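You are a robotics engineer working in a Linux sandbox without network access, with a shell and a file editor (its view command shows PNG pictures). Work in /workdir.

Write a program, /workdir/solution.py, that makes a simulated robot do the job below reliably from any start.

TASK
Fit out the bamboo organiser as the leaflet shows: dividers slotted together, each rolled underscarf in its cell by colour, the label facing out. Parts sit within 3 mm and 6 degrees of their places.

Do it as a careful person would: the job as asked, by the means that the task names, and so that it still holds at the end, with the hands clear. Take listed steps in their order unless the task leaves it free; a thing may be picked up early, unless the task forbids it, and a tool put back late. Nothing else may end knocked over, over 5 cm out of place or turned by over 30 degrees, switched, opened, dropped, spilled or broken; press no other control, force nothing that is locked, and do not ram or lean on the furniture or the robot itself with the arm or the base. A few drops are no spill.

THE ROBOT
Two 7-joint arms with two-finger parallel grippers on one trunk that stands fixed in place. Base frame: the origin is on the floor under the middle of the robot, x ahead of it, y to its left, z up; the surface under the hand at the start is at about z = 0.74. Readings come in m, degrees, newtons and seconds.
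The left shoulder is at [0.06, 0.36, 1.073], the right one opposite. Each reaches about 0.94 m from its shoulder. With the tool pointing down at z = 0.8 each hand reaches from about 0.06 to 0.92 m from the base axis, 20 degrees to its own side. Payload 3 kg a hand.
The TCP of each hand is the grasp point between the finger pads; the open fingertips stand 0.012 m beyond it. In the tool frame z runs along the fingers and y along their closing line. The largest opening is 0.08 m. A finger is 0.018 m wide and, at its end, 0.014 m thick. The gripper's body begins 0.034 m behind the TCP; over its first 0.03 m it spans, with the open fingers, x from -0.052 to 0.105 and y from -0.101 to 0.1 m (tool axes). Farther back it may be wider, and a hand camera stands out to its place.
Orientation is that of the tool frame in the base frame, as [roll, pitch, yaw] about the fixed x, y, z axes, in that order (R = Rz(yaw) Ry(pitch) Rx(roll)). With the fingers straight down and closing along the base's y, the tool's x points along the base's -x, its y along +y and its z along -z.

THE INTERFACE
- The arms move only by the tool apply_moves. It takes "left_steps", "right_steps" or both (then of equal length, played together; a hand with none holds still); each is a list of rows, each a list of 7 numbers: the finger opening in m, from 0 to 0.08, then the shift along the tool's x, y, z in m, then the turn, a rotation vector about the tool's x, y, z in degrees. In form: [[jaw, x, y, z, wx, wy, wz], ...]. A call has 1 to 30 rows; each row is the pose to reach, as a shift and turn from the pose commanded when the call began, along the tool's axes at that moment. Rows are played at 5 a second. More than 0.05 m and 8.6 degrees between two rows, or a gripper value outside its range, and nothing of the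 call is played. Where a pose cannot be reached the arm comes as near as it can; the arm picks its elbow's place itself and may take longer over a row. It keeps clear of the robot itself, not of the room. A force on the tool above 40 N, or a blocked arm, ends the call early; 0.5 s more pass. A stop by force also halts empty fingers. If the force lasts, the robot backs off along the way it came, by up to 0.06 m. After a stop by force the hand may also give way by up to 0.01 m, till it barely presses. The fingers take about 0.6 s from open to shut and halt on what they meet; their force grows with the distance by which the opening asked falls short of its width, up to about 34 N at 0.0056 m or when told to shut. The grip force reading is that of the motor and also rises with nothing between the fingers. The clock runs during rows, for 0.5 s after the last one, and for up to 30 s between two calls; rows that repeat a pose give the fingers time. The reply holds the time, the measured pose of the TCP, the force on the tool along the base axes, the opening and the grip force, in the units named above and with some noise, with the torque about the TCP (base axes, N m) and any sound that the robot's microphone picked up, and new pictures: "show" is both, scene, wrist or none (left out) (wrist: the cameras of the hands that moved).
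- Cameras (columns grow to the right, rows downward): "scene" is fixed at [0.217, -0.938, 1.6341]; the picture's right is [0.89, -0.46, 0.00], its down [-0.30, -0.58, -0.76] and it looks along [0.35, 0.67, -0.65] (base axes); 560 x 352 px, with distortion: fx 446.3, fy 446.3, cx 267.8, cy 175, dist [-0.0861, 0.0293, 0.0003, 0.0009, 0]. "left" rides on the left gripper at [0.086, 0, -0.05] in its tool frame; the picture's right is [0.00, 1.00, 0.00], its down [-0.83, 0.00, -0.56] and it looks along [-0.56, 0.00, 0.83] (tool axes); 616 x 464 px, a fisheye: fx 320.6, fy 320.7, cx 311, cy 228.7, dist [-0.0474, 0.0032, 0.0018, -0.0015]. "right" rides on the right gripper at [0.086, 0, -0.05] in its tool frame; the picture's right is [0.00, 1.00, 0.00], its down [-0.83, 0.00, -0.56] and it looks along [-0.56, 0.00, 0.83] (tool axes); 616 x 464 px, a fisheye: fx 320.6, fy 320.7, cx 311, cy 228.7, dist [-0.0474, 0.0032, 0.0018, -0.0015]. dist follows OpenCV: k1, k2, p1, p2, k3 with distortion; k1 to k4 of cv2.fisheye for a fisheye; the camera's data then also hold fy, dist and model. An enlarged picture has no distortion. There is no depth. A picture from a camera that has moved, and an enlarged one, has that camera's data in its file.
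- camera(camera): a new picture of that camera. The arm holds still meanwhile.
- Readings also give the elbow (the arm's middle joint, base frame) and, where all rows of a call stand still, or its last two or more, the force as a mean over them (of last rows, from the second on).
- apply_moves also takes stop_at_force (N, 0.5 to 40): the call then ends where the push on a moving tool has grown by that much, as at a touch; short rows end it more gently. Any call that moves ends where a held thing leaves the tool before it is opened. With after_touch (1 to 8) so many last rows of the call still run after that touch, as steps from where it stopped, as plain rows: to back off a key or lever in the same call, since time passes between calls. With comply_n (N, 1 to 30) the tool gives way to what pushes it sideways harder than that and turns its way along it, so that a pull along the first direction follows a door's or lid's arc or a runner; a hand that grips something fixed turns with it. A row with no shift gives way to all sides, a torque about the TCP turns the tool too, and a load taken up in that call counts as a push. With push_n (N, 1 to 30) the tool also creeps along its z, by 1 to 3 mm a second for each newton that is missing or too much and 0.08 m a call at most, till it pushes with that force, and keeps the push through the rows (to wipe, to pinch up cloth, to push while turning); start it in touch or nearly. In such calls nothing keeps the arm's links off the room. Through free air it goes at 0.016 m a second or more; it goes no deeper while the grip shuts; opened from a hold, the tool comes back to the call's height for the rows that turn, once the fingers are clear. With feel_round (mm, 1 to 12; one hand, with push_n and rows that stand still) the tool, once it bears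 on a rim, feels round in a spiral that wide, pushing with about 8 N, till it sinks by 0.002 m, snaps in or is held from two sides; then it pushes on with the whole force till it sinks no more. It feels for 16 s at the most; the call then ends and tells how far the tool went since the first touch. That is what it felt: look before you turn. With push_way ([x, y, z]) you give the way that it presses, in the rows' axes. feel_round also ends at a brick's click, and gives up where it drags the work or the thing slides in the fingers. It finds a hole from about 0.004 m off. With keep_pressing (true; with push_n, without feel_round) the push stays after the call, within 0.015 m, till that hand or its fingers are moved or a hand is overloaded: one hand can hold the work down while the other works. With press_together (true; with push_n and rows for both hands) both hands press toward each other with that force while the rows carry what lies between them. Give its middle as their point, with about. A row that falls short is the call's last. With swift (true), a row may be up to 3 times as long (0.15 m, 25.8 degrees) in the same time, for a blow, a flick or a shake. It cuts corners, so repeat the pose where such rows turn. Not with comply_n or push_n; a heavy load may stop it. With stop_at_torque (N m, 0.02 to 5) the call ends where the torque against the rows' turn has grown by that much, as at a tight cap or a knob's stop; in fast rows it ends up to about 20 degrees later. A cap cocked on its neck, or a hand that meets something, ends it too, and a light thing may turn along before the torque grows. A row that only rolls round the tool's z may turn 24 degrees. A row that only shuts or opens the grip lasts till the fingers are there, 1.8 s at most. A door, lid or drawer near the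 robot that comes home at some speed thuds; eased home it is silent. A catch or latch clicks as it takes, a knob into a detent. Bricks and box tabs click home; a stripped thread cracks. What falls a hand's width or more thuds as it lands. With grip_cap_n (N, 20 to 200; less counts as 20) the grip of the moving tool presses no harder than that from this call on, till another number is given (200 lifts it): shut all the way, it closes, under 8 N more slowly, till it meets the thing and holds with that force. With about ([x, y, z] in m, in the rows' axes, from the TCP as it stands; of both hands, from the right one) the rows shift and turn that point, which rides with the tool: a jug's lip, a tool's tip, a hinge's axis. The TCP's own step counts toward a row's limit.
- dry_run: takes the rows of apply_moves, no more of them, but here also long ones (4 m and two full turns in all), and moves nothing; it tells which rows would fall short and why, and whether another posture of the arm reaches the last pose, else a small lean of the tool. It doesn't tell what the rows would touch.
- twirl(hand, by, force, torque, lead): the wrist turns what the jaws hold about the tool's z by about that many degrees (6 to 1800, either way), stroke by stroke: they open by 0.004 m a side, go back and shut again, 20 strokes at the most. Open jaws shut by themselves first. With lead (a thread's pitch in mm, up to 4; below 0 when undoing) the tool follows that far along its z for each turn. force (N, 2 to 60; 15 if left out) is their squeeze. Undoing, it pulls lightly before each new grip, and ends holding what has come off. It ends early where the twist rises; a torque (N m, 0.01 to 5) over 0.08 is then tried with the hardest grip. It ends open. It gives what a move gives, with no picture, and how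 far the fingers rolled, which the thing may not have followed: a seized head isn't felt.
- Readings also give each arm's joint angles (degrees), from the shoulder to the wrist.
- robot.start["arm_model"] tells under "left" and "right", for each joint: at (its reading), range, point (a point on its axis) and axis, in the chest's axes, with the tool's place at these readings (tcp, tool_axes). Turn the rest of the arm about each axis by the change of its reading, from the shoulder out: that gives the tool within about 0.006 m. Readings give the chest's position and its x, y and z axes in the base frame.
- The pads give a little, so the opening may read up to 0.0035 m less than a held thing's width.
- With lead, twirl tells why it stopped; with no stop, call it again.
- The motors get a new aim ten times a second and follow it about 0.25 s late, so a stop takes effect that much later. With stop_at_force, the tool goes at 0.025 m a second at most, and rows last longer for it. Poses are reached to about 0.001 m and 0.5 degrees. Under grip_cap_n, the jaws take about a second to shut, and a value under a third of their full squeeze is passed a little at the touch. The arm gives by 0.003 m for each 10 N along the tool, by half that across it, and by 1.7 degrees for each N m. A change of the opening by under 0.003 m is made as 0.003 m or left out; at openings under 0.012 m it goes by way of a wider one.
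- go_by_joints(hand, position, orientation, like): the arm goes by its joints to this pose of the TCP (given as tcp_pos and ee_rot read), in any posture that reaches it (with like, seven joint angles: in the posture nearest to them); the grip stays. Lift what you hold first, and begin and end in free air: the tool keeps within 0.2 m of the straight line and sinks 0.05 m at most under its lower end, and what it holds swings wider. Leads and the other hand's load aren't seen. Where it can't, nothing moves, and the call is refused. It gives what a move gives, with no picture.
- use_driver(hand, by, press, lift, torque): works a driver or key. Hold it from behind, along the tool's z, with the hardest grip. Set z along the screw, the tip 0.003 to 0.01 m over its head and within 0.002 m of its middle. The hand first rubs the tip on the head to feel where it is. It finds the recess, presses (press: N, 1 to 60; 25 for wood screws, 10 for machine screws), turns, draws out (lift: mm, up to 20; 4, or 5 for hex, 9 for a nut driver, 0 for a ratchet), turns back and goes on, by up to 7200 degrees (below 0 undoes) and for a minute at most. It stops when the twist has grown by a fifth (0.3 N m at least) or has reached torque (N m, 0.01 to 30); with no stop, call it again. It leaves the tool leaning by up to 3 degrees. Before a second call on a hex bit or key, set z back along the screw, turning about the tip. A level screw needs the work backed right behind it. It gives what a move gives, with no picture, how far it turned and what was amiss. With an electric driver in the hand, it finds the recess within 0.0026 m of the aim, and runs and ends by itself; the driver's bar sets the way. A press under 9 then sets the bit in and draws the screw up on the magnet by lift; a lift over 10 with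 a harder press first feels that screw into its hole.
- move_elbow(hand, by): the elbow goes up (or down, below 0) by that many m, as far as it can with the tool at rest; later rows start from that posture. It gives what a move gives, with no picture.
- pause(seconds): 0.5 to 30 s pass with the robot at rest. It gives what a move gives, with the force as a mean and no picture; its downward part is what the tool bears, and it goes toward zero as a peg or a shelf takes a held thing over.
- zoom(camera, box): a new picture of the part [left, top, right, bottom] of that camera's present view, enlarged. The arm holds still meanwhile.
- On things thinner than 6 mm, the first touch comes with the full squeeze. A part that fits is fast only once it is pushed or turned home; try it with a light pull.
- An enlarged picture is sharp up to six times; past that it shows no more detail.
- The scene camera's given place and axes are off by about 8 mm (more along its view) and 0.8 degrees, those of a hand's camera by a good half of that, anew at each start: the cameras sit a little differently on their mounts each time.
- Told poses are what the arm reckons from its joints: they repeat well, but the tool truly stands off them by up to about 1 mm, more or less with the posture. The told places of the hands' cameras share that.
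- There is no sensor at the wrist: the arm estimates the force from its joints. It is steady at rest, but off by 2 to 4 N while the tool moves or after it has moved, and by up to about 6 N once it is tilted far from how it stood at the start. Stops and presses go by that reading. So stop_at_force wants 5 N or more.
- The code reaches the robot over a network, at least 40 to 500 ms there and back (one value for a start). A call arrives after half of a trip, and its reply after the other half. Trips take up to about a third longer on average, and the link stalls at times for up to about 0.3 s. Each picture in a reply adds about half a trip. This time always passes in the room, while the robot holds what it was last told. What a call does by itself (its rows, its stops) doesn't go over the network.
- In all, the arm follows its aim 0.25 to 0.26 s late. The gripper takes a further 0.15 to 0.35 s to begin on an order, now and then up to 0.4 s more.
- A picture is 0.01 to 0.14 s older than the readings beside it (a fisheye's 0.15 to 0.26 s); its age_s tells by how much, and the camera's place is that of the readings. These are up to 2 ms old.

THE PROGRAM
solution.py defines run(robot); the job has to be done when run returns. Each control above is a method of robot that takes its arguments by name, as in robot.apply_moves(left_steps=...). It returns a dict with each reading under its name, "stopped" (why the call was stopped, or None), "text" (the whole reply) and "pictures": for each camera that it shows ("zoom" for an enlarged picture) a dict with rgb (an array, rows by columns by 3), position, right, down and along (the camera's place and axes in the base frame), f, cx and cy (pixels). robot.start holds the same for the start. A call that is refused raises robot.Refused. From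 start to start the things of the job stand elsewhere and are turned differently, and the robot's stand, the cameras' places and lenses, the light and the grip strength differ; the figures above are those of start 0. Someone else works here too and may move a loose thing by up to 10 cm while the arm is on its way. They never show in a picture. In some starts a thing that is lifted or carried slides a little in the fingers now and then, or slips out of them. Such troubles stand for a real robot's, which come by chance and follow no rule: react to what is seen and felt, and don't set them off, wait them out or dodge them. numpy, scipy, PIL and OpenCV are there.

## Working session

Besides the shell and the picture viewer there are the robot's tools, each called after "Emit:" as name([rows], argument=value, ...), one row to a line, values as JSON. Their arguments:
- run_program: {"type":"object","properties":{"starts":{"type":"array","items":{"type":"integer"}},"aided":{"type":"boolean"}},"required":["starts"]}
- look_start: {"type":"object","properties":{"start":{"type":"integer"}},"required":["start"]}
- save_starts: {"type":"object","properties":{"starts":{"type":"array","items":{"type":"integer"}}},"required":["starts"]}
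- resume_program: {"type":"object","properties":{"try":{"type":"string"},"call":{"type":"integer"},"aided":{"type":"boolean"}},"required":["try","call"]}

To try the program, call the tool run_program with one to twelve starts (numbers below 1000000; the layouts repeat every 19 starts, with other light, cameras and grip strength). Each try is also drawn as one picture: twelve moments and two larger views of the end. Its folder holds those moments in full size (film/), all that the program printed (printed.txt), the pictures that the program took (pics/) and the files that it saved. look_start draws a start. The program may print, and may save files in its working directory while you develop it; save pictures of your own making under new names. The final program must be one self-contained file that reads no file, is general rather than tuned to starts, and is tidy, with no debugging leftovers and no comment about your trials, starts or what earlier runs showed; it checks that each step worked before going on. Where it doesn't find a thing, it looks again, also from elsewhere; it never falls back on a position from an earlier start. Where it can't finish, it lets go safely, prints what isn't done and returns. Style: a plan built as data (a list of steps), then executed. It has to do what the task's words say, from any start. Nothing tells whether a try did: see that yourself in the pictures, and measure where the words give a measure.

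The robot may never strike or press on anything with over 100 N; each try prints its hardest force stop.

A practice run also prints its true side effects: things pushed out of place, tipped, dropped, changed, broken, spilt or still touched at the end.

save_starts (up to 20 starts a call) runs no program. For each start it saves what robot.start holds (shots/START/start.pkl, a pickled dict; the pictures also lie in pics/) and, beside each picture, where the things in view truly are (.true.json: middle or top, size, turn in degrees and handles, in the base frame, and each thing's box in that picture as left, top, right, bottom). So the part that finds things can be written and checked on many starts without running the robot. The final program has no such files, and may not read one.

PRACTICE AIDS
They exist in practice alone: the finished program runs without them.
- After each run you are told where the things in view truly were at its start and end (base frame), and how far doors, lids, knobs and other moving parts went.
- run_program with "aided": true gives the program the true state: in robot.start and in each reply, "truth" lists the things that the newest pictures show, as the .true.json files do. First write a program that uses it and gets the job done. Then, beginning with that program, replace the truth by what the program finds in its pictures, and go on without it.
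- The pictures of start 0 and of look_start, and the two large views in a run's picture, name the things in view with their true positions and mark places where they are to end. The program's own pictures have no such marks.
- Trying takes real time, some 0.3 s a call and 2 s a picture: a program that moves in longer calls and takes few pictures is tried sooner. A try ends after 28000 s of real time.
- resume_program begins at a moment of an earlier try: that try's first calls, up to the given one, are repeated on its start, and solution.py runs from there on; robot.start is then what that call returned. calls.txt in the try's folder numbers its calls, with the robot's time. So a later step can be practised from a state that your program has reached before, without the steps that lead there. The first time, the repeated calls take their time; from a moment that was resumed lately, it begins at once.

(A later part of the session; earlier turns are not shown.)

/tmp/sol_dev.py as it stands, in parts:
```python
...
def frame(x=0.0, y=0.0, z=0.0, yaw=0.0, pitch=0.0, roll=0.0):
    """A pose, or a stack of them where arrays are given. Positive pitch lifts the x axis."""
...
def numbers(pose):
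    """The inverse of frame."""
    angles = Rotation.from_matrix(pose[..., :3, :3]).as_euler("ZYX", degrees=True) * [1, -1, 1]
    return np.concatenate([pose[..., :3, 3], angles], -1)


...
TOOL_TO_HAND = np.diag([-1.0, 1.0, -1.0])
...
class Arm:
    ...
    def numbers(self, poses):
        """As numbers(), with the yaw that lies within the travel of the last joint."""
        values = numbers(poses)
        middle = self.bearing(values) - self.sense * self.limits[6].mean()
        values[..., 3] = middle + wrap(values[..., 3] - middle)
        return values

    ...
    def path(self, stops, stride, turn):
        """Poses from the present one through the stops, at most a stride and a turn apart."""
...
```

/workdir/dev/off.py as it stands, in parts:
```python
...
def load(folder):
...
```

Emit:
run_program(starts=[156,141,147,150], aided=true)

```text
start 156: the program ran to its end; ended at 467 s after 212 calls; force stops 0; side effects: none; picture: runs/052_start156/film.png
truly, at the start (base frame, m): bamboo organiser middle [0.707, 0.126, 0.765], turned -76.0 degrees; long divider middle [0.661, 0.429, 0.765], turned -22.0 degrees; short divider middle [0.632, 0.359, 0.765], turned -22.0 degrees; long divider middle [0.647, 0.394, 0.765], turned -22.0 degrees; short divider middle [0.618, 0.324, 0.765], turned -22.0 degrees; label card middle [0.603, 0.289, 0.768], turned -22.0 degrees; rolled underscarf middle [0.631, -0.13, 0.774], turned -92.0 degrees; rolled underscarf middle [0.825, -0.272, 0.774], turned 155.0 degrees; rolled underscarf middle [0.466, -0.021, 0.774], turned 97.0 degrees; rolled underscarf middle [0.787, -0.064, 0.774], turned -155.0 degrees; rolled underscarf middle [0.638, -0.295, 0.774], turned -114.0 degrees; rolled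 underscarf middle [0.63, -0.045, 0.774], turned -132.0 degrees; rolled underscarf middle [0.5, -0.141, 0.774], turned 128.0 degrees; rolled underscarf middle [0.722, -0.252, 0.774], turned 85.0 degrees; rolled underscarf middle [0.78, -0.137, 0.774], turned 91.0 degrees; divider rack middle [0.632, 0.359, 0.748], turned -112.0 degrees
truly, at the end (base frame, m): bamboo organiser middle [0.713, 0.113, 0.765], turned -78.0 degrees; long divider middle [0.661, 0.429, 0.765], turned -22.0 degrees; short divider middle [0.632, 0.359, 0.765], turned -22.0 degrees; long divider middle [0.391, 0.12, 0.76], turned -1.0 degrees; short divider middle [0.618, 0.324, 0.765], turned -22.0 degrees; label card middle [0.603, 0.289, 0.768], turned -22.0 degrees; rolled underscarf middle [0.631, -0.13, 0.774], turned -92.0 degrees; rolled underscarf middle [0.825, -0.272, 0.774], turned 155.0 degrees; rolled underscarf middle [0.466, -0.021, 0.774], turned 97.0 degrees; rolled underscarf middle [0.787, -0.064, 0.774], turned -155.0 degrees; rolled underscarf middle [0.638, -0.295, 0.774], turned -114.0 degrees; rolled underscarf middle [0.63, -0.045, 0.774], turned -132.0 degrees; rolled underscarf middle [0.5, -0.141, 0.774], turned 128.0 degrees; rolled underscarf middle [0.722, -0.252, 0.774], turned 85.0 degrees; rolled underscarf middle [0.78, -0.137, 0.774], turned 91.0 degrees
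#36 offset second long divider -10
#60 fit the second long divider: the second long divider does not go in
#81 fit the second long divider: the second long divider is no longer between the fingers
#131 fit the second long divider: the second long divider does not go in
#187 fit the second long divider: the second long divider does not go in
#191 fit the second long divider: something is in the way of the second long divider
#195 fit the second long divider: something is in the way of the second long divider
#199 fit the second long divider: something is in the way of the second long divider
#203 fit the second long divider: something is in the way of the second long divider
#212 Not done: fit the second long divider; fit the first long divider; fit the second short divider; fit the first short divider; clear the hands
#212 cpu 41 real 309

start 141: the program ran to its end; ended at 602 s after 279 calls; force stops 0; side effects: none; picture: runs/052_start141/film.png
truly, at the start (base frame, m): bamboo organiser middle [0.713, 0.158, 0.765], turned -86.0 degrees; long divider middle [0.733, 0.459, 0.765], turned -35.0 degrees; short divider middle [0.689, 0.396, 0.765], turned -35.0 degrees; long divider middle [0.711, 0.428, 0.765], turned -35.0 degrees; short divider middle [0.668, 0.365, 0.765], turned -35.0 degrees; label card middle [0.646, 0.334, 0.768], turned -35.0 degrees; rolled underscarf middle [0.59, -0.088, 0.774], turned 146.0 degrees; rolled underscarf middle [0.767, -0.195, 0.774], turned 105.0 degrees; rolled underscarf middle [0.548, 0.101, 0.774], turned 87.0 degrees; rolled underscarf middle [0.786, -0.026, 0.774], turned -147.0 degrees; rolled underscarf middle [0.392, -0.19, 0.774], turned -102.0 degrees; rolled underscarf middle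 [0.708, -0.005, 0.774], turned -23.0 degrees; rolled underscarf middle [0.394, -0.04, 0.774], turned -139.0 degrees; rolled underscarf middle [0.683, -0.246, 0.774], turned -162.0 degrees; rolled underscarf middle [0.678, -0.124, 0.774], turned 36.0 degrees; divider rack middle [0.689, 0.396, 0.748], turned -125.0 degrees
truly, at the end (base frame, m): bamboo organiser middle [0.714, 0.154, 0.765], turned -85.0 degrees; long divider middle [0.689, 0.152, 0.768], turned -85.0 degrees; short divider middle [0.714, 0.186, 0.768], turned 5.0 degrees; long divider middle [0.744, 0.156, 0.768], turned -85.0 degrees; short divider middle [0.719, 0.122, 0.768], turned -176.0 degrees; label card middle [0.646, 0.334, 0.768], turned -35.0 degrees; rolled underscarf middle [0.59, -0.088, 0.774], turned 146.0 degrees; rolled underscarf middle [0.767, -0.195, 0.774], turned 105.0 degrees; rolled underscarf middle [0.548, 0.101, 0.774], turned 87.0 degrees; rolled underscarf middle [0.786, -0.026, 0.774], turned -147.0 degrees; rolled underscarf middle [0.392, -0.19, 0.774], turned -102.0 degrees; rolled underscarf middle [0.708, -0.005, 0.774], turned -23.0 degrees; rolled underscarf middle [0.394, -0.04, 0.774], turned -139.0 degrees; rolled underscarf middle [0.683, -0.246, 0.774], turned -162.0 degrees; rolled underscarf middle [0.678, -0.124, 0.774], turned 36.0 degrees; short arm middle [0.574, -0.359, 0.754], turned 0.0 degrees
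#36 offset second long divider -10
#72 fit the second long divider: the second long divider does not go in
#73 fit the second long divider: the second long divider is no longer between the fingers
#104 offset first long divider -4.5
#128 offset second short divider 10
#164 fit the second short divider: the second short divider does not go in
#204 offset first short divider 4.5
#240 fit the first short divider: the first short divider does not go in
#279 All parts are seen to sit in their places.
#279 cpu 45 real 380

start 147: the program ran to its end; ended at 931 s after 413 calls; force stops 0; side effects: none; picture: runs/052_start147/film.png
truly, at the start (base frame, m): bamboo organiser middle [0.658, 0.109, 0.765], turned -99.0 degrees; long divider middle [0.585, 0.433, 0.765], turned 15.0 degrees; short divider middle [0.604, 0.359, 0.765], turned 15.0 degrees; long divider middle [0.595, 0.396, 0.765], turned 15.0 degrees; short divider middle [0.614, 0.322, 0.765], turned 15.0 degrees; label card middle [0.623, 0.286, 0.768], turned 15.0 degrees; rolled underscarf middle [0.538, -0.157, 0.774], turned 105.0 degrees; rolled underscarf middle [0.687, -0.259, 0.774], turned 135.0 degrees; rolled underscarf middle [0.485, -0.065, 0.774], turned 56.0 degrees; rolled underscarf middle [0.733, -0.061, 0.774], turned -133.0 degrees; rolled underscarf middle [0.613, -0.233, 0.774], turned -82.0 degrees; rolled underscarf middle [0.617, -0.097, 0.774], turned -44.0 degrees; rolled underscarf middle [0.476, -0.264, 0.774], turned 27.0 degrees; rolled underscarf middle [0.608, -0.299, 0.774], turned -178.0 degrees; rolled underscarf middle [0.761, -0.135, 0.774], turned 84.0 degrees; short arm middle [0.524, -0.365, 0.754], turned 0.0 degrees
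truly, at the end (base frame, m): bamboo organiser middle [0.657, 0.104, 0.765], turned -99.0 degrees; long divider middle [0.4, 0.08, 0.76], turned 81.0 degrees; short divider middle [0.604, 0.359, 0.765], turned 15.0 degrees; long divider middle [0.687, 0.1, 0.768], turned -99.0 degrees; short divider middle [0.614, 0.322, 0.765], turned 15.0 degrees; label card middle [0.623, 0.286, 0.768], turned 15.0 degrees; rolled underscarf middle [0.538, -0.157, 0.774], turned 105.0 degrees; rolled underscarf middle [0.687, -0.259, 0.774], turned 135.0 degrees; rolled underscarf middle [0.485, -0.065, 0.774], turned 56.0 degrees; rolled underscarf middle [0.733, -0.061, 0.774], turned -133.0 degrees; rolled underscarf middle [0.613, -0.233, 0.774], turned -82.0 degrees; rolled underscarf middle [0.617, -0.097, 0.774], turned -44.0 degrees; rolled underscarf middle [0.476, -0.264, 0.774], turned 27.0 degrees; rolled underscarf middle [0.608, -0.299, 0.774], turned -178.0 degrees; rolled underscarf middle [0.761, -0.135, 0.774], turned 84.0 degrees; short arm middle [0.524, -0.365, 0.754], turned 0.0 degrees
#36 offset second long divider -10
#72 fit the second long divider: the second long divider does not go in
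#109 offset first long divider -4.5
#145 fit the first long divider: the first long divider does not go in
#206 fit the first long divider: the first long divider does not go in
#246 fit the first long divider: the right hand fell short of its aim
#277 fit the first long divider: the right hand fell short of its aim
#308 fit the first long divider: the right hand fell short of its aim
#339 fit the first long divider: the right hand fell short of its aim
#369 fit the first long divider: the right hand fell short of its aim
#405 fit the first long divider: the right hand fell short of its aim
#413 Not done: fit the first long divider; fit the second short divider; fit the first short divider; clear the hands
#413 cpu 51 real 553

start 150: the program ran to its end; ended at 805 s after 319 calls; force stops 0; side effects: none; picture: runs/052_start150/film.png
truly, at the start (base frame, m): bamboo organiser middle [0.7, 0.063, 0.765], turned 2.0 degrees; long divider middle [0.66, 0.351, 0.765], turned 26.0 degrees; short divider middle [0.693, 0.283, 0.765], turned 26.0 degrees; long divider middle [0.676, 0.317, 0.765], turned 26.0 degrees; short divider middle [0.71, 0.249, 0.765], turned 26.0 degrees; label card middle [0.726, 0.215, 0.768], turned 26.0 degrees; rolled underscarf middle [0.723, -0.239, 0.774], turned 82.0 degrees; rolled underscarf middle [0.829, -0.311, 0.774], turned -95.0 degrees; rolled underscarf middle [0.513, -0.061, 0.774], turned 31.0 degrees; rolled underscarf middle [0.807, -0.091, 0.774], turned -79.0 degrees; rolled underscarf middle [0.588, -0.315, 0.774], turned -65.0 degrees; rolled underscarf middle [0.702, -0.085, 0.774], turned -53.0 degrees; rolled underscarf middle [0.642, -0.214, 0.774], turned -117.0 degrees; rolled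 underscarf middle [0.682, -0.336, 0.774], turned -78.0 degrees; rolled underscarf middle [0.867, -0.23, 0.774], turned 124.0 degrees; medium arm middle [0.634, -0.635, 0.754], turned 0.0 degrees
truly, at the end (base frame, m): bamboo organiser middle [0.703, 0.031, 0.765], turned 2.0 degrees; long divider middle [0.703, 0.006, 0.768], turned 2.0 degrees; short divider middle [0.671, 0.032, 0.768], turned -88.0 degrees; long divider middle [0.702, 0.061, 0.768], turned 2.0 degrees; short divider middle [0.734, 0.034, 0.768], turned -88.0 degrees; label card middle [0.726, 0.215, 0.768], turned 26.0 degrees; rolled underscarf middle [0.723, -0.239, 0.774], turned 82.0 degrees; rolled underscarf middle [0.829, -0.311, 0.774], turned -95.0 degrees; rolled underscarf middle [0.513, -0.061, 0.774], turned 31.0 degrees; rolled underscarf middle [0.807, -0.091, 0.774], turned -79.0 degrees; rolled underscarf middle [0.588, -0.315, 0.774], turned -65.0 degrees; rolled underscarf middle [0.702, -0.085, 0.774], turned -53.0 degrees; rolled underscarf middle [0.642, -0.214, 0.774], turned -117.0 degrees; rolled underscarf middle [0.682, -0.336, 0.774], turned -78.0 degrees; rolled underscarf middle [0.867, -0.23, 0.774], turned 124.0 degrees
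#37 offset second long divider 10
#73 fit the second long divider: the second long divider does not go in
#116 offset first long divider -4.5
#146 offset second short divider 10
#177 fit the second short divider: the second short divider does not go in
#233 fit the second short divider: the second short divider does not go in
#257 fit the second short divider: the box is not where it was
#285 offset first short divider -4.5
#319 All parts are seen to sit in their places.
#319 cpu 46 real 449
```

```bash
cd /workdir/dev; cat tr2.py; cat ../runs/052_start156/notes.txt; python tr2.py ../runs/052_start156 34 135
```

```text
import pickle,numpy as np,sys
L=pickle.load(open('/workdir/runs/%s/log.pkl'%sys.argv[1],'rb')); last={}
for i,(n,kw,r,st) in enumerate(L):
    if not int(sys.argv[2])<=i<=int(sys.argv[3]): continue
    s='left' if 'left_steps' in kw or kw.get('hand')=='left' else 'right'
    if 'push_n' in kw or r.get('stopped') or len(sys.argv)>4: print(i,s[0],len(kw.get(s+'_steps',[])),'wipe' if 'push_n' in kw else '',(r.get('stopped') or '')[28:70],[round(c*1000) for c in r[s+'_tcp_pos']],r[s+'_force'],r[s+'_width'])
    if r.get('pictures') and r.get('truth'):
        t={(x['name'][:5],tuple(round(c*1000) for c in x['centre']),round(x['yaw']),x.get('tilt')) for x in r['truth'] if any(w in x['name'] for w in('divider','label'))}
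        new=[x for x in t if x not in last]; last.update(dict.fromkeys(t))
        if new: print(i,'   ',*sorted(new))
#30 rack [(0.65, [631.0, 358.0, -22.0]), (0.47, [645.0, 393.0, 158.0]), (0.46, [616.0, 323.0, -22.0]), (0.35, [689.0, 334.0, -22.0])]
#75 cand (0.159, [447.0, 119.0, 759.0, 0.0, 0.0, -0.0]) 0.21
#75 found second long divider [ 4.470e+02  1.192e+02  7.600e+02  2.000e-01 -0.000e+00  0.000e+00] True
#90 cand (0.144, [505.0, 120.0, 759.0, -15.0, 0.0, -0.0]) 0.2
#90 found second long divider [505.2 119.6 760.  -15.1  -0.   -0. ] True
#146 cand (0.162, [400.0, 120.0, 759.0, 0.0, 0.0, 0.0]) 0.22
#146 found second long divider [400.3 119.8 760.    0.   -0.    0. ] True
38     ('label', (603, 289, 768), -22, 0) ('long ', (661, 429, 765), -22, 0) ('long ', (739, 124, 852), -76, 1) ('short', (618, 324, 765), -22, 0) ('short', (632, 359, 765), -22, 0)
40 l 10  : the force on the tool changed by as much [738, 124, 833] [0.0, 1.0, 0.4] 0.0034
42     ('long ', (737, 125, 847), -76, 5)
44 l 10  : the force on the tool changed by as much [738, 124, 831] [-0.2, 0.1, -1.2] 0.0034
46     ('long ', (738, 126, 847), -76, 4)
48 l 10  ): the force on the tool changed by as muc [739, 125, 831] [-0.1, 0.6, -0.6] 0.0034
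50     ('long ', (738, 126, 851), -76, 4)
52 l 10  : the force on the tool changed by as much [738, 126, 835] [0.1, 1.6, 0.4] 0.0031
54     ('long ', (737, 128, 847), -76, 6)
59 l 13  : the force on the tool changed by as much [740, 117, 809] [0.1, 0.7, -1.2] 0.0031
63     ('divid', (632, 359, 748), -112, 0) ('long ', (449, 121, 847), 0, 9)
65 l 16  : the force on the tool changed by as much [450, 119, 788] [1.1, 0.5, -0.5] 0.0031
69     ('long ', (448, 119, 760), 0, 0)
81 l 13  : the held thing left the tool; the comman [545, 124, 868] [0.1, -0.2, -0.7] 0.0
84     ('long ', (506, 120, 760), -15, 0)
97     ('long ', (736, 131, 851), -76, 0)
102 l 14  : the force on the tool changed by as much [739, 126, 806] [0.9, -0.5, 0.5] 0.0034
104     ('long ', (739, 131, 851), -77, 14)
109 l 12  : the force on the tool changed by as much [740, 126, 806] [0.1, 1.2, 1.1] 0.0034
111     ('long ', (739, 130, 858), -77, 14)
116 l 12  : the force on the tool changed by as much [740, 125, 806] [0.4, 0.2, 0.6] 0.0034
118     ('long ', (740, 128, 858), -77, 14)
123 l 12  : the force on the tool changed by as much [740, 125, 806] [1.1, 0.0, -0.1] 0.0034
125     ('long ', (739, 128, 857), -77, 13)
130 l 12  : the force on the tool changed by as much [740, 123, 806] [0.0, 0.9, 1.0] 0.0034
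134     ('long ', (398, 118, 856), 0, 13)
```

```bash
cd /workdir/dev; cat > tr3.py <<'E'
import sys,pickle,numpy as np,glob
sys.path.insert(0,'/workdir/dev')
from off import frame,numbers,inv,Rotation,TOOL_TO_HAND,norm
L=pickle.load(open('/workdir/runs/%s/log.pkl'%sys.argv[1],'rb'))
for i,(n,kw,r,st) in enumerate(L):
    if not int(sys.argv[2])<=i<=int(sys.argv[3]): continue
    s='left' if 'left_steps' in kw or kw.get('hand')=='left' else 'right'
    if 'refused' in r: print(i,r); continue
    P=frame(*np.array(r[s+'_tcp_pos'])*1000); P[:3,:3]=Rotation.from_euler('xyz',r[s+'_ee_rot'],degrees=True).as_matrix()@TOOL_TO_HAND
    h=st['arms'][s][4]
    t=''
    if h: t='held '+str(numbers(h[1]).round(1))+' => '+str(numbers(P@h[1]).round(1))
    if h and r.get('pictures') and r.get('truth'):
        c=min(r['truth'],key=lambda x:norm(np.array(x['centre'])*1000-(P@h[1])[:3,3]))
        t+=' TRUE in hand %s tilt %s'%((inv(P)@np.r_[np.array(c['centre'])*1000,1])[:3].round(1),c.get('tilt'))
    print(i,s[0],n[:5],len(kw.get(s+'_steps',[])),'STOP' if r.get('stopped') else '',numbers(P).round(0),r[s+'_force'],r[s+'_width'],t)
E
python tr3.py 052_start156 34 118
```

```text
34 l apply 11  [647. 394. 780. -22.  -0.   0.] [0.0, 0.1, 0.0] 0.0201 
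35 l apply 1  [647. 394. 780. -23.  -0.   0.] [0.3, 1.3, 0.2] 0.0031 
36 l apply 8  [646. 394. 867. -23.  -0.   0.] [0.4, 0.9, -0.3] 0.0031 held [ -0.1   0.  -15.3   0.4  -0.   -0.2] => [646.5 394.5 851.9 -22.3  -0.    0. ]
37 l apply 12  [739. 124. 867. -76.   0.   0.] [-0.6, 1.1, -0.7] 0.0034 held [-10.1  -0.1 -15.3   0.4  -0.   -0.2] => [736.3 133.7 852.1 -75.5   0.1   0.2]
38 l apply 1  [739. 124. 867. -76.  -0.  -0.] [0.2, 1.0, -0.4] 0.0034 held [-10.1  -0.1 -15.3   0.4  -0.   -0.2] => [736.4 133.4 851.9 -75.5  -0.1  -0.2] TRUE in hand [ -0.3   0.2 -15.1] tilt 1
39 l apply 4  [738. 125. 838. -76.  -5.  -0.] [0.3, -0.3, -0.1] 0.0034 held [ -9.3   0.2 -11.4   0.1   2.2   0.4] => [735.4 134.9 827.3 -76.1  -3.    0.3]
40 l apply 10 STOP [738. 124. 833. -76.  -5.  -0.] [0.0, 1.0, 0.4] 0.0034 held [ -9.3   0.2 -11.4   0.1   2.2   0.4] => [735.6 134.  822.1 -75.7  -2.8  -0. ]
41 l apply 6  [738. 123. 862. -76.  -6.  -1.] [0.2, 1.5, -1.8] 0.0034 held [ -9.3   0.2 -11.4   0.1   2.2   0.4] => [735.1 133.5 851.9 -75.8  -3.4  -0.1]
42 l apply 1  [738. 123. 862. -76.  -6.  -1.] [0.2, 1.5, -1.7] 0.0034 held [ -9.3   0.2 -11.4   0.1   2.2   0.4] => [735.1 133.5 851.7 -75.8  -3.4  -0.1] TRUE in hand [ -0.2   0.  -15.2] tilt 5
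43 l apply 4  [737. 125. 838. -76.  -6.  -1.] [0.4, 0.7, -1.4] 0.0034 held [ -9.3   0.4 -11.4   0.2   2.2   0.4] => [734.8 134.9 827.7 -75.7  -3.5  -0.1]
44 l apply 10 STOP [738. 124. 831. -76.  -5.  -0.] [-0.2, 0.1, -1.2] 0.0034 held [ -9.3   0.4 -11.4   0.2   2.2   0.4] => [735.8 134.1 820.7 -75.8  -2.5   0. ]
45 l apply 6  [738. 124. 863. -76.  -5.  -1.] [-0.7, 0.6, -2.2] 0.0034 held [ -9.3   0.4 -11.4   0.2   2.2   0.4] => [735.5 134.4 852.3 -75.8  -3.   -0.1]
46 l apply 1  [738. 124. 863. -76.  -5.  -1.] [-0.8, 0.6, -2.1] 0.0034 held [ -9.3   0.4 -11.4   0.2   2.2   0.4] => [735.5 134.4 852.2 -75.8  -3.   -0.1] TRUE in hand [ -0.1   0.8 -15.8] tilt 4
47 l apply 3  [739. 125. 841. -76.  -5.  -1.] [0.1, 0.0, -0.4] 0.0034 held [ -9.3   0.2 -14.8   0.1   2.2   0.4] => [736.3 135.4 827.4 -75.9  -3.   -0.1]
48 l apply 10 STOP [739. 125. 831. -76.  -5.  -0.] [-0.1, 0.6, -0.6] 0.0034 held [ -9.3   0.2 -14.8   0.1   2.2   0.4] => [736.3 135.2 816.7 -75.5  -2.9   0.3]
49 l apply 7  [738. 125. 867. -76.  -6.  -0.] [0.1, 0.9, -1.7] 0.0034 held [ -9.3   0.2 -14.8   0.1   2.2   0.4] => [735.4 135.4 853.  -75.5  -3.4   0.2]
50 l apply 1  [738. 125. 867. -76.  -6.  -0.] [0.1, 0.9, -1.6] 0.0034 held [ -9.3   0.2 -14.8   0.1   2.2   0.4] => [735.3 135.5 852.9 -75.5  -3.4   0.2] TRUE in hand [  0.7   0.4 -15.7] tilt 4
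51 l apply 4  [737. 126. 838. -76.  -8.  -0.] [0.9, 0.5, -1.5] 0.0031 held [ -8.5   0.2 -11.6   0.1   5.    0.4] => [734.3 135.7 827.9 -75.3  -3.3   0.2]
52 l apply 10 STOP [738. 126. 835. -76.  -8.  -0.] [0.1, 1.6, 0.4] 0.0031 held [ -8.5   0.2 -11.6   0.1   5.    0.4] => [735.7 135.8 824.3 -75.5  -2.8   0.1]
53 l apply 5  [737. 126. 863. -76.  -8.  -1.] [-0.2, 1.4, -2.0] 0.0031 held [ -8.5   0.2 -11.6   0.1   5.    0.4] => [734.4 135.8 852.4 -75.6  -3.3  -0.2]
54 l apply 1  [737. 126. 862. -76.  -8.  -1.] [-0.2, 1.4, -2.0] 0.0031 held [ -8.5   0.2 -11.6   0.1   5.    0.4] => [734.5 135.8 852.2 -75.6  -3.3  -0.2] TRUE in hand [  0.3   0.8 -15.6] tilt 6
55 l apply 4  [737. 129. 839. -76.  -8.  -0.] [0.1, 0.2, -0.2] 0.0031 held [ -8.5  -0.1 -11.6   0.    5.    0.4] => [734.6 138.4 828.6 -75.7  -3.    0.2]
56 l apply 10  [736. 129. 819. -76.  -9.  -0.] [-0.6, 3.9, 1.0] 0.0031 held [ -8.5  -0.1 -11.6   0.    5.    0.4] => [733.9 139.2 808.4 -75.7  -3.5   0.1]
57 l apply 13  [740. 116. 820. -76.  -8.  -0.] [-0.1, 4.6, -0.7] 0.0031 held [ -8.5  -0.1 -11.6   0.    5.    0.4] => [737.8 125.5 809.7 -75.8  -3.5   0.1]
58 l apply 12  [740. 117. 814. -76.  -6.  -0.] [0.4, -2.4, 5.3] 0.0031 held [ -8.5  -0.1 -11.6   0.    5.    0.4] => [737.5 126.7 803.  -75.8  -0.6  -0. ]
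59 l apply 13 STOP [740. 117. 809. -76.  -5.  -0.] [0.1, 0.7, -1.2] 0.0031 held [ -8.5  -0.1 -11.6   0.    5.    0.4] => [737.5 126.1 798.4 -75.9  -0.4   0.2]
60 l apply 10  [740. 117. 864. -76.  -5.  -0.] [-0.1, 0.6, -3.0] 0.0031 held [ -8.5  -0.1 -11.6   0.    5.    0.4] => [737.8 125.8 852.8 -75.9  -0.3   0.2]
61 l apply 5  [740. 116. 900. -76.  -5.  -0.] [1.2, 0.0, -2.6] 0.0031 held [ -8.5  -0.1 -11.6   0.    5.    0.4] => [737.3 125.7 889.1 -75.9  -0.3   0.2]
62 l apply 13  [450. 121. 863.  -0.  -5.  -0.] [1.5, 0.6, -0.9] 0.0031 held [ -8.5  -0.1 -11.6   0.    5.    0.4] => [440.8 121.1 851.8  -0.2  -0.3   0.1]
63 l apply 1  [450. 121. 863.  -0.  -5.  -0.] [1.2, 0.6, -0.7] 0.0031 held [ -8.5  -0.1 -11.6   0.    5.    0.4] => [440.9 121.  851.8  -0.3  -0.3   0.1] TRUE in hand [  0.   -0.  -15.7] tilt 9
64 l apply 14  [449. 120. 796.   0.  -5.  -0.] [0.2, 0.2, -0.6] 0.0031 held [ -8.5  -0.1 -11.6   0.    5.    0.4] => [439.6 119.3 785.4   0.2   0.1  -0. ]
65 l apply 16 STOP [450. 119. 788.   0.  -5.  -0.] [1.1, 0.5, -0.5] 0.0031 held [ -8.5  -0.1 -11.6   0.    5.    0.4] => [440.1 119.2 776.7   0.2   0.5  -0. ]
66 l apply 1  [449. 119. 788.   0.  -5.  -0.] [-0.2, 0.8, -0.3] 0.0133 
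67 l apply 5  [453. 120. 838.   0.  -5.  -0.] [-0.1, 1.0, -1.6] 0.0133 
68 l apply 6  [472. 100. 929. -32. -14.   0.] [-0.4, 0.8, -1.3] 0.0133 
69 l apply 1  [472. 100. 929. -32. -14.   0.] [-0.4, 0.9, -1.2] 0.0133 
70 l apply 13  [425. 104. 931.  48.   6.   0.] [0.2, 0.7, -1.3] 0.0133 
71 l apply 1  [425. 104. 931.  48.   6.   0.] [0.2, 0.7, -1.3] 0.0133 
72 l apply 21  [ 448.  140.  931. -112.    6.    0.] [-0.8, 0.0, -0.5] 0.0133 
73 l apply 1  [ 449.  141.  932. -112.    6.    0.] [-0.9, 0.0, -0.6] 0.0133 
74 l apply 12  [407. 141. 928. -32.  11.   0.] [1.6, 1.7, -0.6] 0.0133 
75 l apply 1  [406. 141. 928. -32.  11.   0.] [1.4, 1.6, -0.4] 0.0133 
76 l apply 6  [447. 119. 825.   0.   0.  -0.] [0.2, 0.4, -1.3] 0.0201 
77 l apply 1  [447. 119. 825.   0.   0.  -0.] [0.4, 0.3, -1.6] 0.0201 
78 l apply 11  [447. 118. 775.   0.  -0.  -0.] [-0.1, 0.2, -0.5] 0.0201 
79 l apply 1  [447. 118. 775.   1.  -0.  -0.] [0.2, 0.6, -0.1] 0.0034 
80 l apply 8  [447. 119. 867.   1.  -0.  -0.] [0.4, -0.1, -1.9] 0.0031 held [  0.4   0.  -15.2  -0.4   0.2   0.4] => [447.7 118.7 851.5   0.2  -0.1  -0. ]
81 l apply 13 STOP [545. 124. 868. -25.  -1.  -1.] [0.1, -0.2, -0.7] 0.0 held [  0.4   0.  -15.2  -0.4   0.2   0.4] => [544.7 123.3 852.3 -25.7  -0.5  -0.1]
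82 l apply 5  [544. 123. 900. -25.  -1.  -1.] [0.6, 0.8, -1.5] 0.0 
83 l apply 2  [579. 108. 929. -26. -14.   0.] [0.4, 0.5, -1.6] 0.0 
84 l apply 1  [579. 107. 928. -26. -14.   0.] [0.0, 1.0, -1.6] 0.0 
85 l apply 13  [532. 105. 931.  54.   6.   1.] [0.0, 1.1, -0.8] 0.0 
86 l apply 1  [532. 105. 931.  54.   6.   0.] [0.1, 1.1, -0.6] 0.0 
87 l apply 21  [ 551.  144.  931. -106.    6.    0.] [-0.1, 0.0, -1.3] 0.0 
88 l apply 1  [ 551.  144.  931. -106.    6.    0.] [0.1, -0.1, -1.1] 0.0 
89 l apply 12  [509. 140. 928. -26.  12.  -0.] [1.5, 1.6, -1.7] 0.0 
90 l apply 1  [509. 140. 928. -26.  12.  -0.] [1.4, 1.8, -1.5] 0.0 
91 l apply 3  [505. 120. 825. -15.   0.  -0.] [-0.4, 1.1, -0.1] 0.0201 
92 l apply 1  [505. 120. 825. -15.   0.  -0.] [-0.5, 0.5, -0.5] 0.0201 
93 l apply 10  [505. 121. 775. -15.   0.  -0.] [0.7, 0.4, 0.1] 0.0201 
94 l apply 1  [505. 120. 775. -15.   0.   0.] [1.0, 0.6, -0.2] 0.0034 
95 l apply 8  [506. 120. 867. -15.   0.   0.] [-0.5, 0.5, -2.0] 0.0031 held [  0.1   0.  -15.2  -0.1  -0.2  -0.4] => [505.7 120.4 851.4 -15.1  -0.   -0. ]
96 l apply 11  [736. 132. 867. -75.   0.   0.] [-0.8, 0.6, -1.5] 0.0031 held [  0.1   0.  -15.2  -0.1  -0.2  -0.4] => [735.7 132.  851.6 -75.5   0.1  -0.4]
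97 l apply 1  [736. 132. 867. -76.   0.   0.] [0.1, 0.7, -1.3] 0.0031 held [  0.1   0.  -15.2  -0.1  -0.2  -0.4] => [735.6 132.  851.5 -76.    0.1  -0.4] TRUE in hand [  1.1   0.1 -15.7] tilt 0
98 l apply 4  [739. 128. 844. -77.  -3.   1.] [0.0, 0.4, -1.0] 0.0031 held [  0.1  -0.3 -15.2   0.   -0.2  -0.4] => [738.6 128.3 828.3 -77.3  -3.3   0.2]
99 l apply 10  [739. 128. 824. -77.  -3.   1.] [0.8, 0.3, -0.7] 0.0031 held [  0.1  -0.3 -15.2   0.   -0.2  -0.4] => [739.  128.7 809.  -77.2  -3.3   0.2]
100 l apply 4  [740. 124. 824. -77.  -3.   0.] [0.5, 1.1, 0.0] 0.0031 held [  0.1  -0.3 -15.2   0.   -0.2  -0.4] => [740.  125.2 808.7 -77.3  -3.2  -0.2]
101 l apply 11  [740. 125. 820. -78.  -0.   1.] [0.8, -2.3, 6.0] 0.0031 held [  0.1  -0.3 -15.2   0.   -0.2  -0.4] => [739.4 124.6 804.6 -77.6  -0.7   0.1]
102 l apply 14 STOP [739. 126. 806. -78.   0.   0.] [0.9, -0.5, 0.5] 0.0034 held [  0.1  -0.3 -15.2   0.   -0.2  -0.4] => [739.1 125.9 790.4 -77.5  -0.1  -0. ]
103 l apply 11  [738. 128. 868. -78.   0.   0.] [0.4, 0.5, -1.6] 0.0034 held [  0.1  -0.3 -15.2   0.   -0.2  -0.4] => [738.2 127.9 852.3 -77.5   0.3  -0.3]
104 l apply 1  [738. 128. 867. -78.   0.   0.] [0.3, 0.4, -1.5] 0.0034 held [  0.1  -0.3 -15.2   0.   -0.2  -0.4] => [738.2 127.9 852.2 -77.5   0.3  -0.3] TRUE in hand [ -2.8   1.1 -16.4] tilt 14
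105 l apply 3  [739. 128. 850. -77.  -3.   1.] [0.1, 1.4, -1.1] 0.0034 held [  0.1  -0.2 -22.4  -0.2  -0.2  -0.4] => [739.  128.6 827.6 -77.3  -3.3   0.1]
106 l apply 10  [740. 128. 831. -77.  -3.   1.] [0.4, 0.2, 0.0] 0.0034 held [  0.1  -0.2 -22.4  -0.2  -0.2  -0.4] => [739.2 128.6 808.5 -77.2  -3.3   0.1]
107 l apply 4  [740. 124. 832. -77.  -3.   1.] [0.4, 1.8, -1.4] 0.0034 held [  0.1  -0.2 -22.4  -0.2  -0.2  -0.4] => [739.3 124.6 809.9 -77.2  -3.3   0.1]
108 l apply 12  [739. 127. 822. -77.   0.   0.] [-0.1, 0.4, -1.0] 0.0034 held [  0.1  -0.2 -22.4  -0.2  -0.2  -0.4] => [738.9 126.7 799.2 -77.3   0.2  -0.1]
109 l apply 12 STOP [740. 126. 806. -77.   0.   0.] [0.1, 1.2, 1.1] 0.0034 held [  0.1  -0.2 -22.4  -0.2  -0.2  -0.4] => [740.  126.3 783.3 -77.2  -0.    0. ]
110 l apply 12  [739. 127. 875. -77.   0.   0.] [0.0, 1.5, -1.9] 0.0034 held [  0.1  -0.2 -22.4  -0.2  -0.2  -0.4] => [739.2 126.9 852.2 -77.2  -0.    0. ]
111 l apply 1  [739. 127. 874. -77.   0.   0.] [-0.1, 1.5, -1.9] 0.0034 held [  0.1  -0.2 -22.4  -0.2  -0.2  -0.4] => [739.2 126.9 852.1 -77.2  -0.    0. ] TRUE in hand [ -3.    0.3 -16.5] tilt 14
112 l apply 4  [740. 129. 851. -77.  -3.   1.] [0.5, 0.9, -1.0] 0.0034 held [  0.1  -0.3 -22.4  -0.2  -0.2  -0.4] => [739.4 129.8 828.7 -77.5  -3.    0.1]
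113 l apply 10  [740. 128. 830. -77.  -3.   0.] [1.2, 0.8, -0.7] 0.0034 held [  0.1  -0.3 -22.4  -0.2  -0.2  -0.4] => [739.3 129.1 808.  -77.6  -3.2  -0.3]
114 l apply 6  [741. 123. 831. -77.  -3.   0.] [-0.3, 1.2, -2.0] 0.0034 held [  0.1  -0.3 -22.4  -0.2  -0.2  -0.4] => [740.7 124.  808.9 -77.5  -3.6  -0. ]
115 l apply 11  [739. 125. 822. -77.   0.   1.] [-0.4, 0.1, -1.4] 0.0034 held [  0.1  -0.3 -22.4  -0.2  -0.2  -0.4] => [738.8 125.  799.5 -77.2  -0.1   0.3]
116 l apply 12 STOP [740. 125. 806. -77.   0.   0.] [0.4, 0.2, 0.6] 0.0034 held [  0.1  -0.3 -22.4  -0.2  -0.2  -0.4] => [740.3 125.1 783.5 -77.2   0.2   0. ]
117 l apply 12  [740. 126. 875. -77.   1.   0.] [-0.2, 0.5, -1.7] 0.0034 held [  0.1  -0.3 -22.4  -0.2  -0.2  -0.4] => [739.9 126.2 852.4 -77.2   0.4   0. ]
118 l apply 1  [740. 126. 874. -77.   0.   0.] [-0.2, 0.5, -1.7] 0.0034 held [  0.1  -0.3 -22.4  -0.2  -0.2  -0.4] => [739.7 125.9 852.1 -77.2   0.3   0. ] TRUE in hand [ -1.9   0.5 -16.5] tilt 14
```

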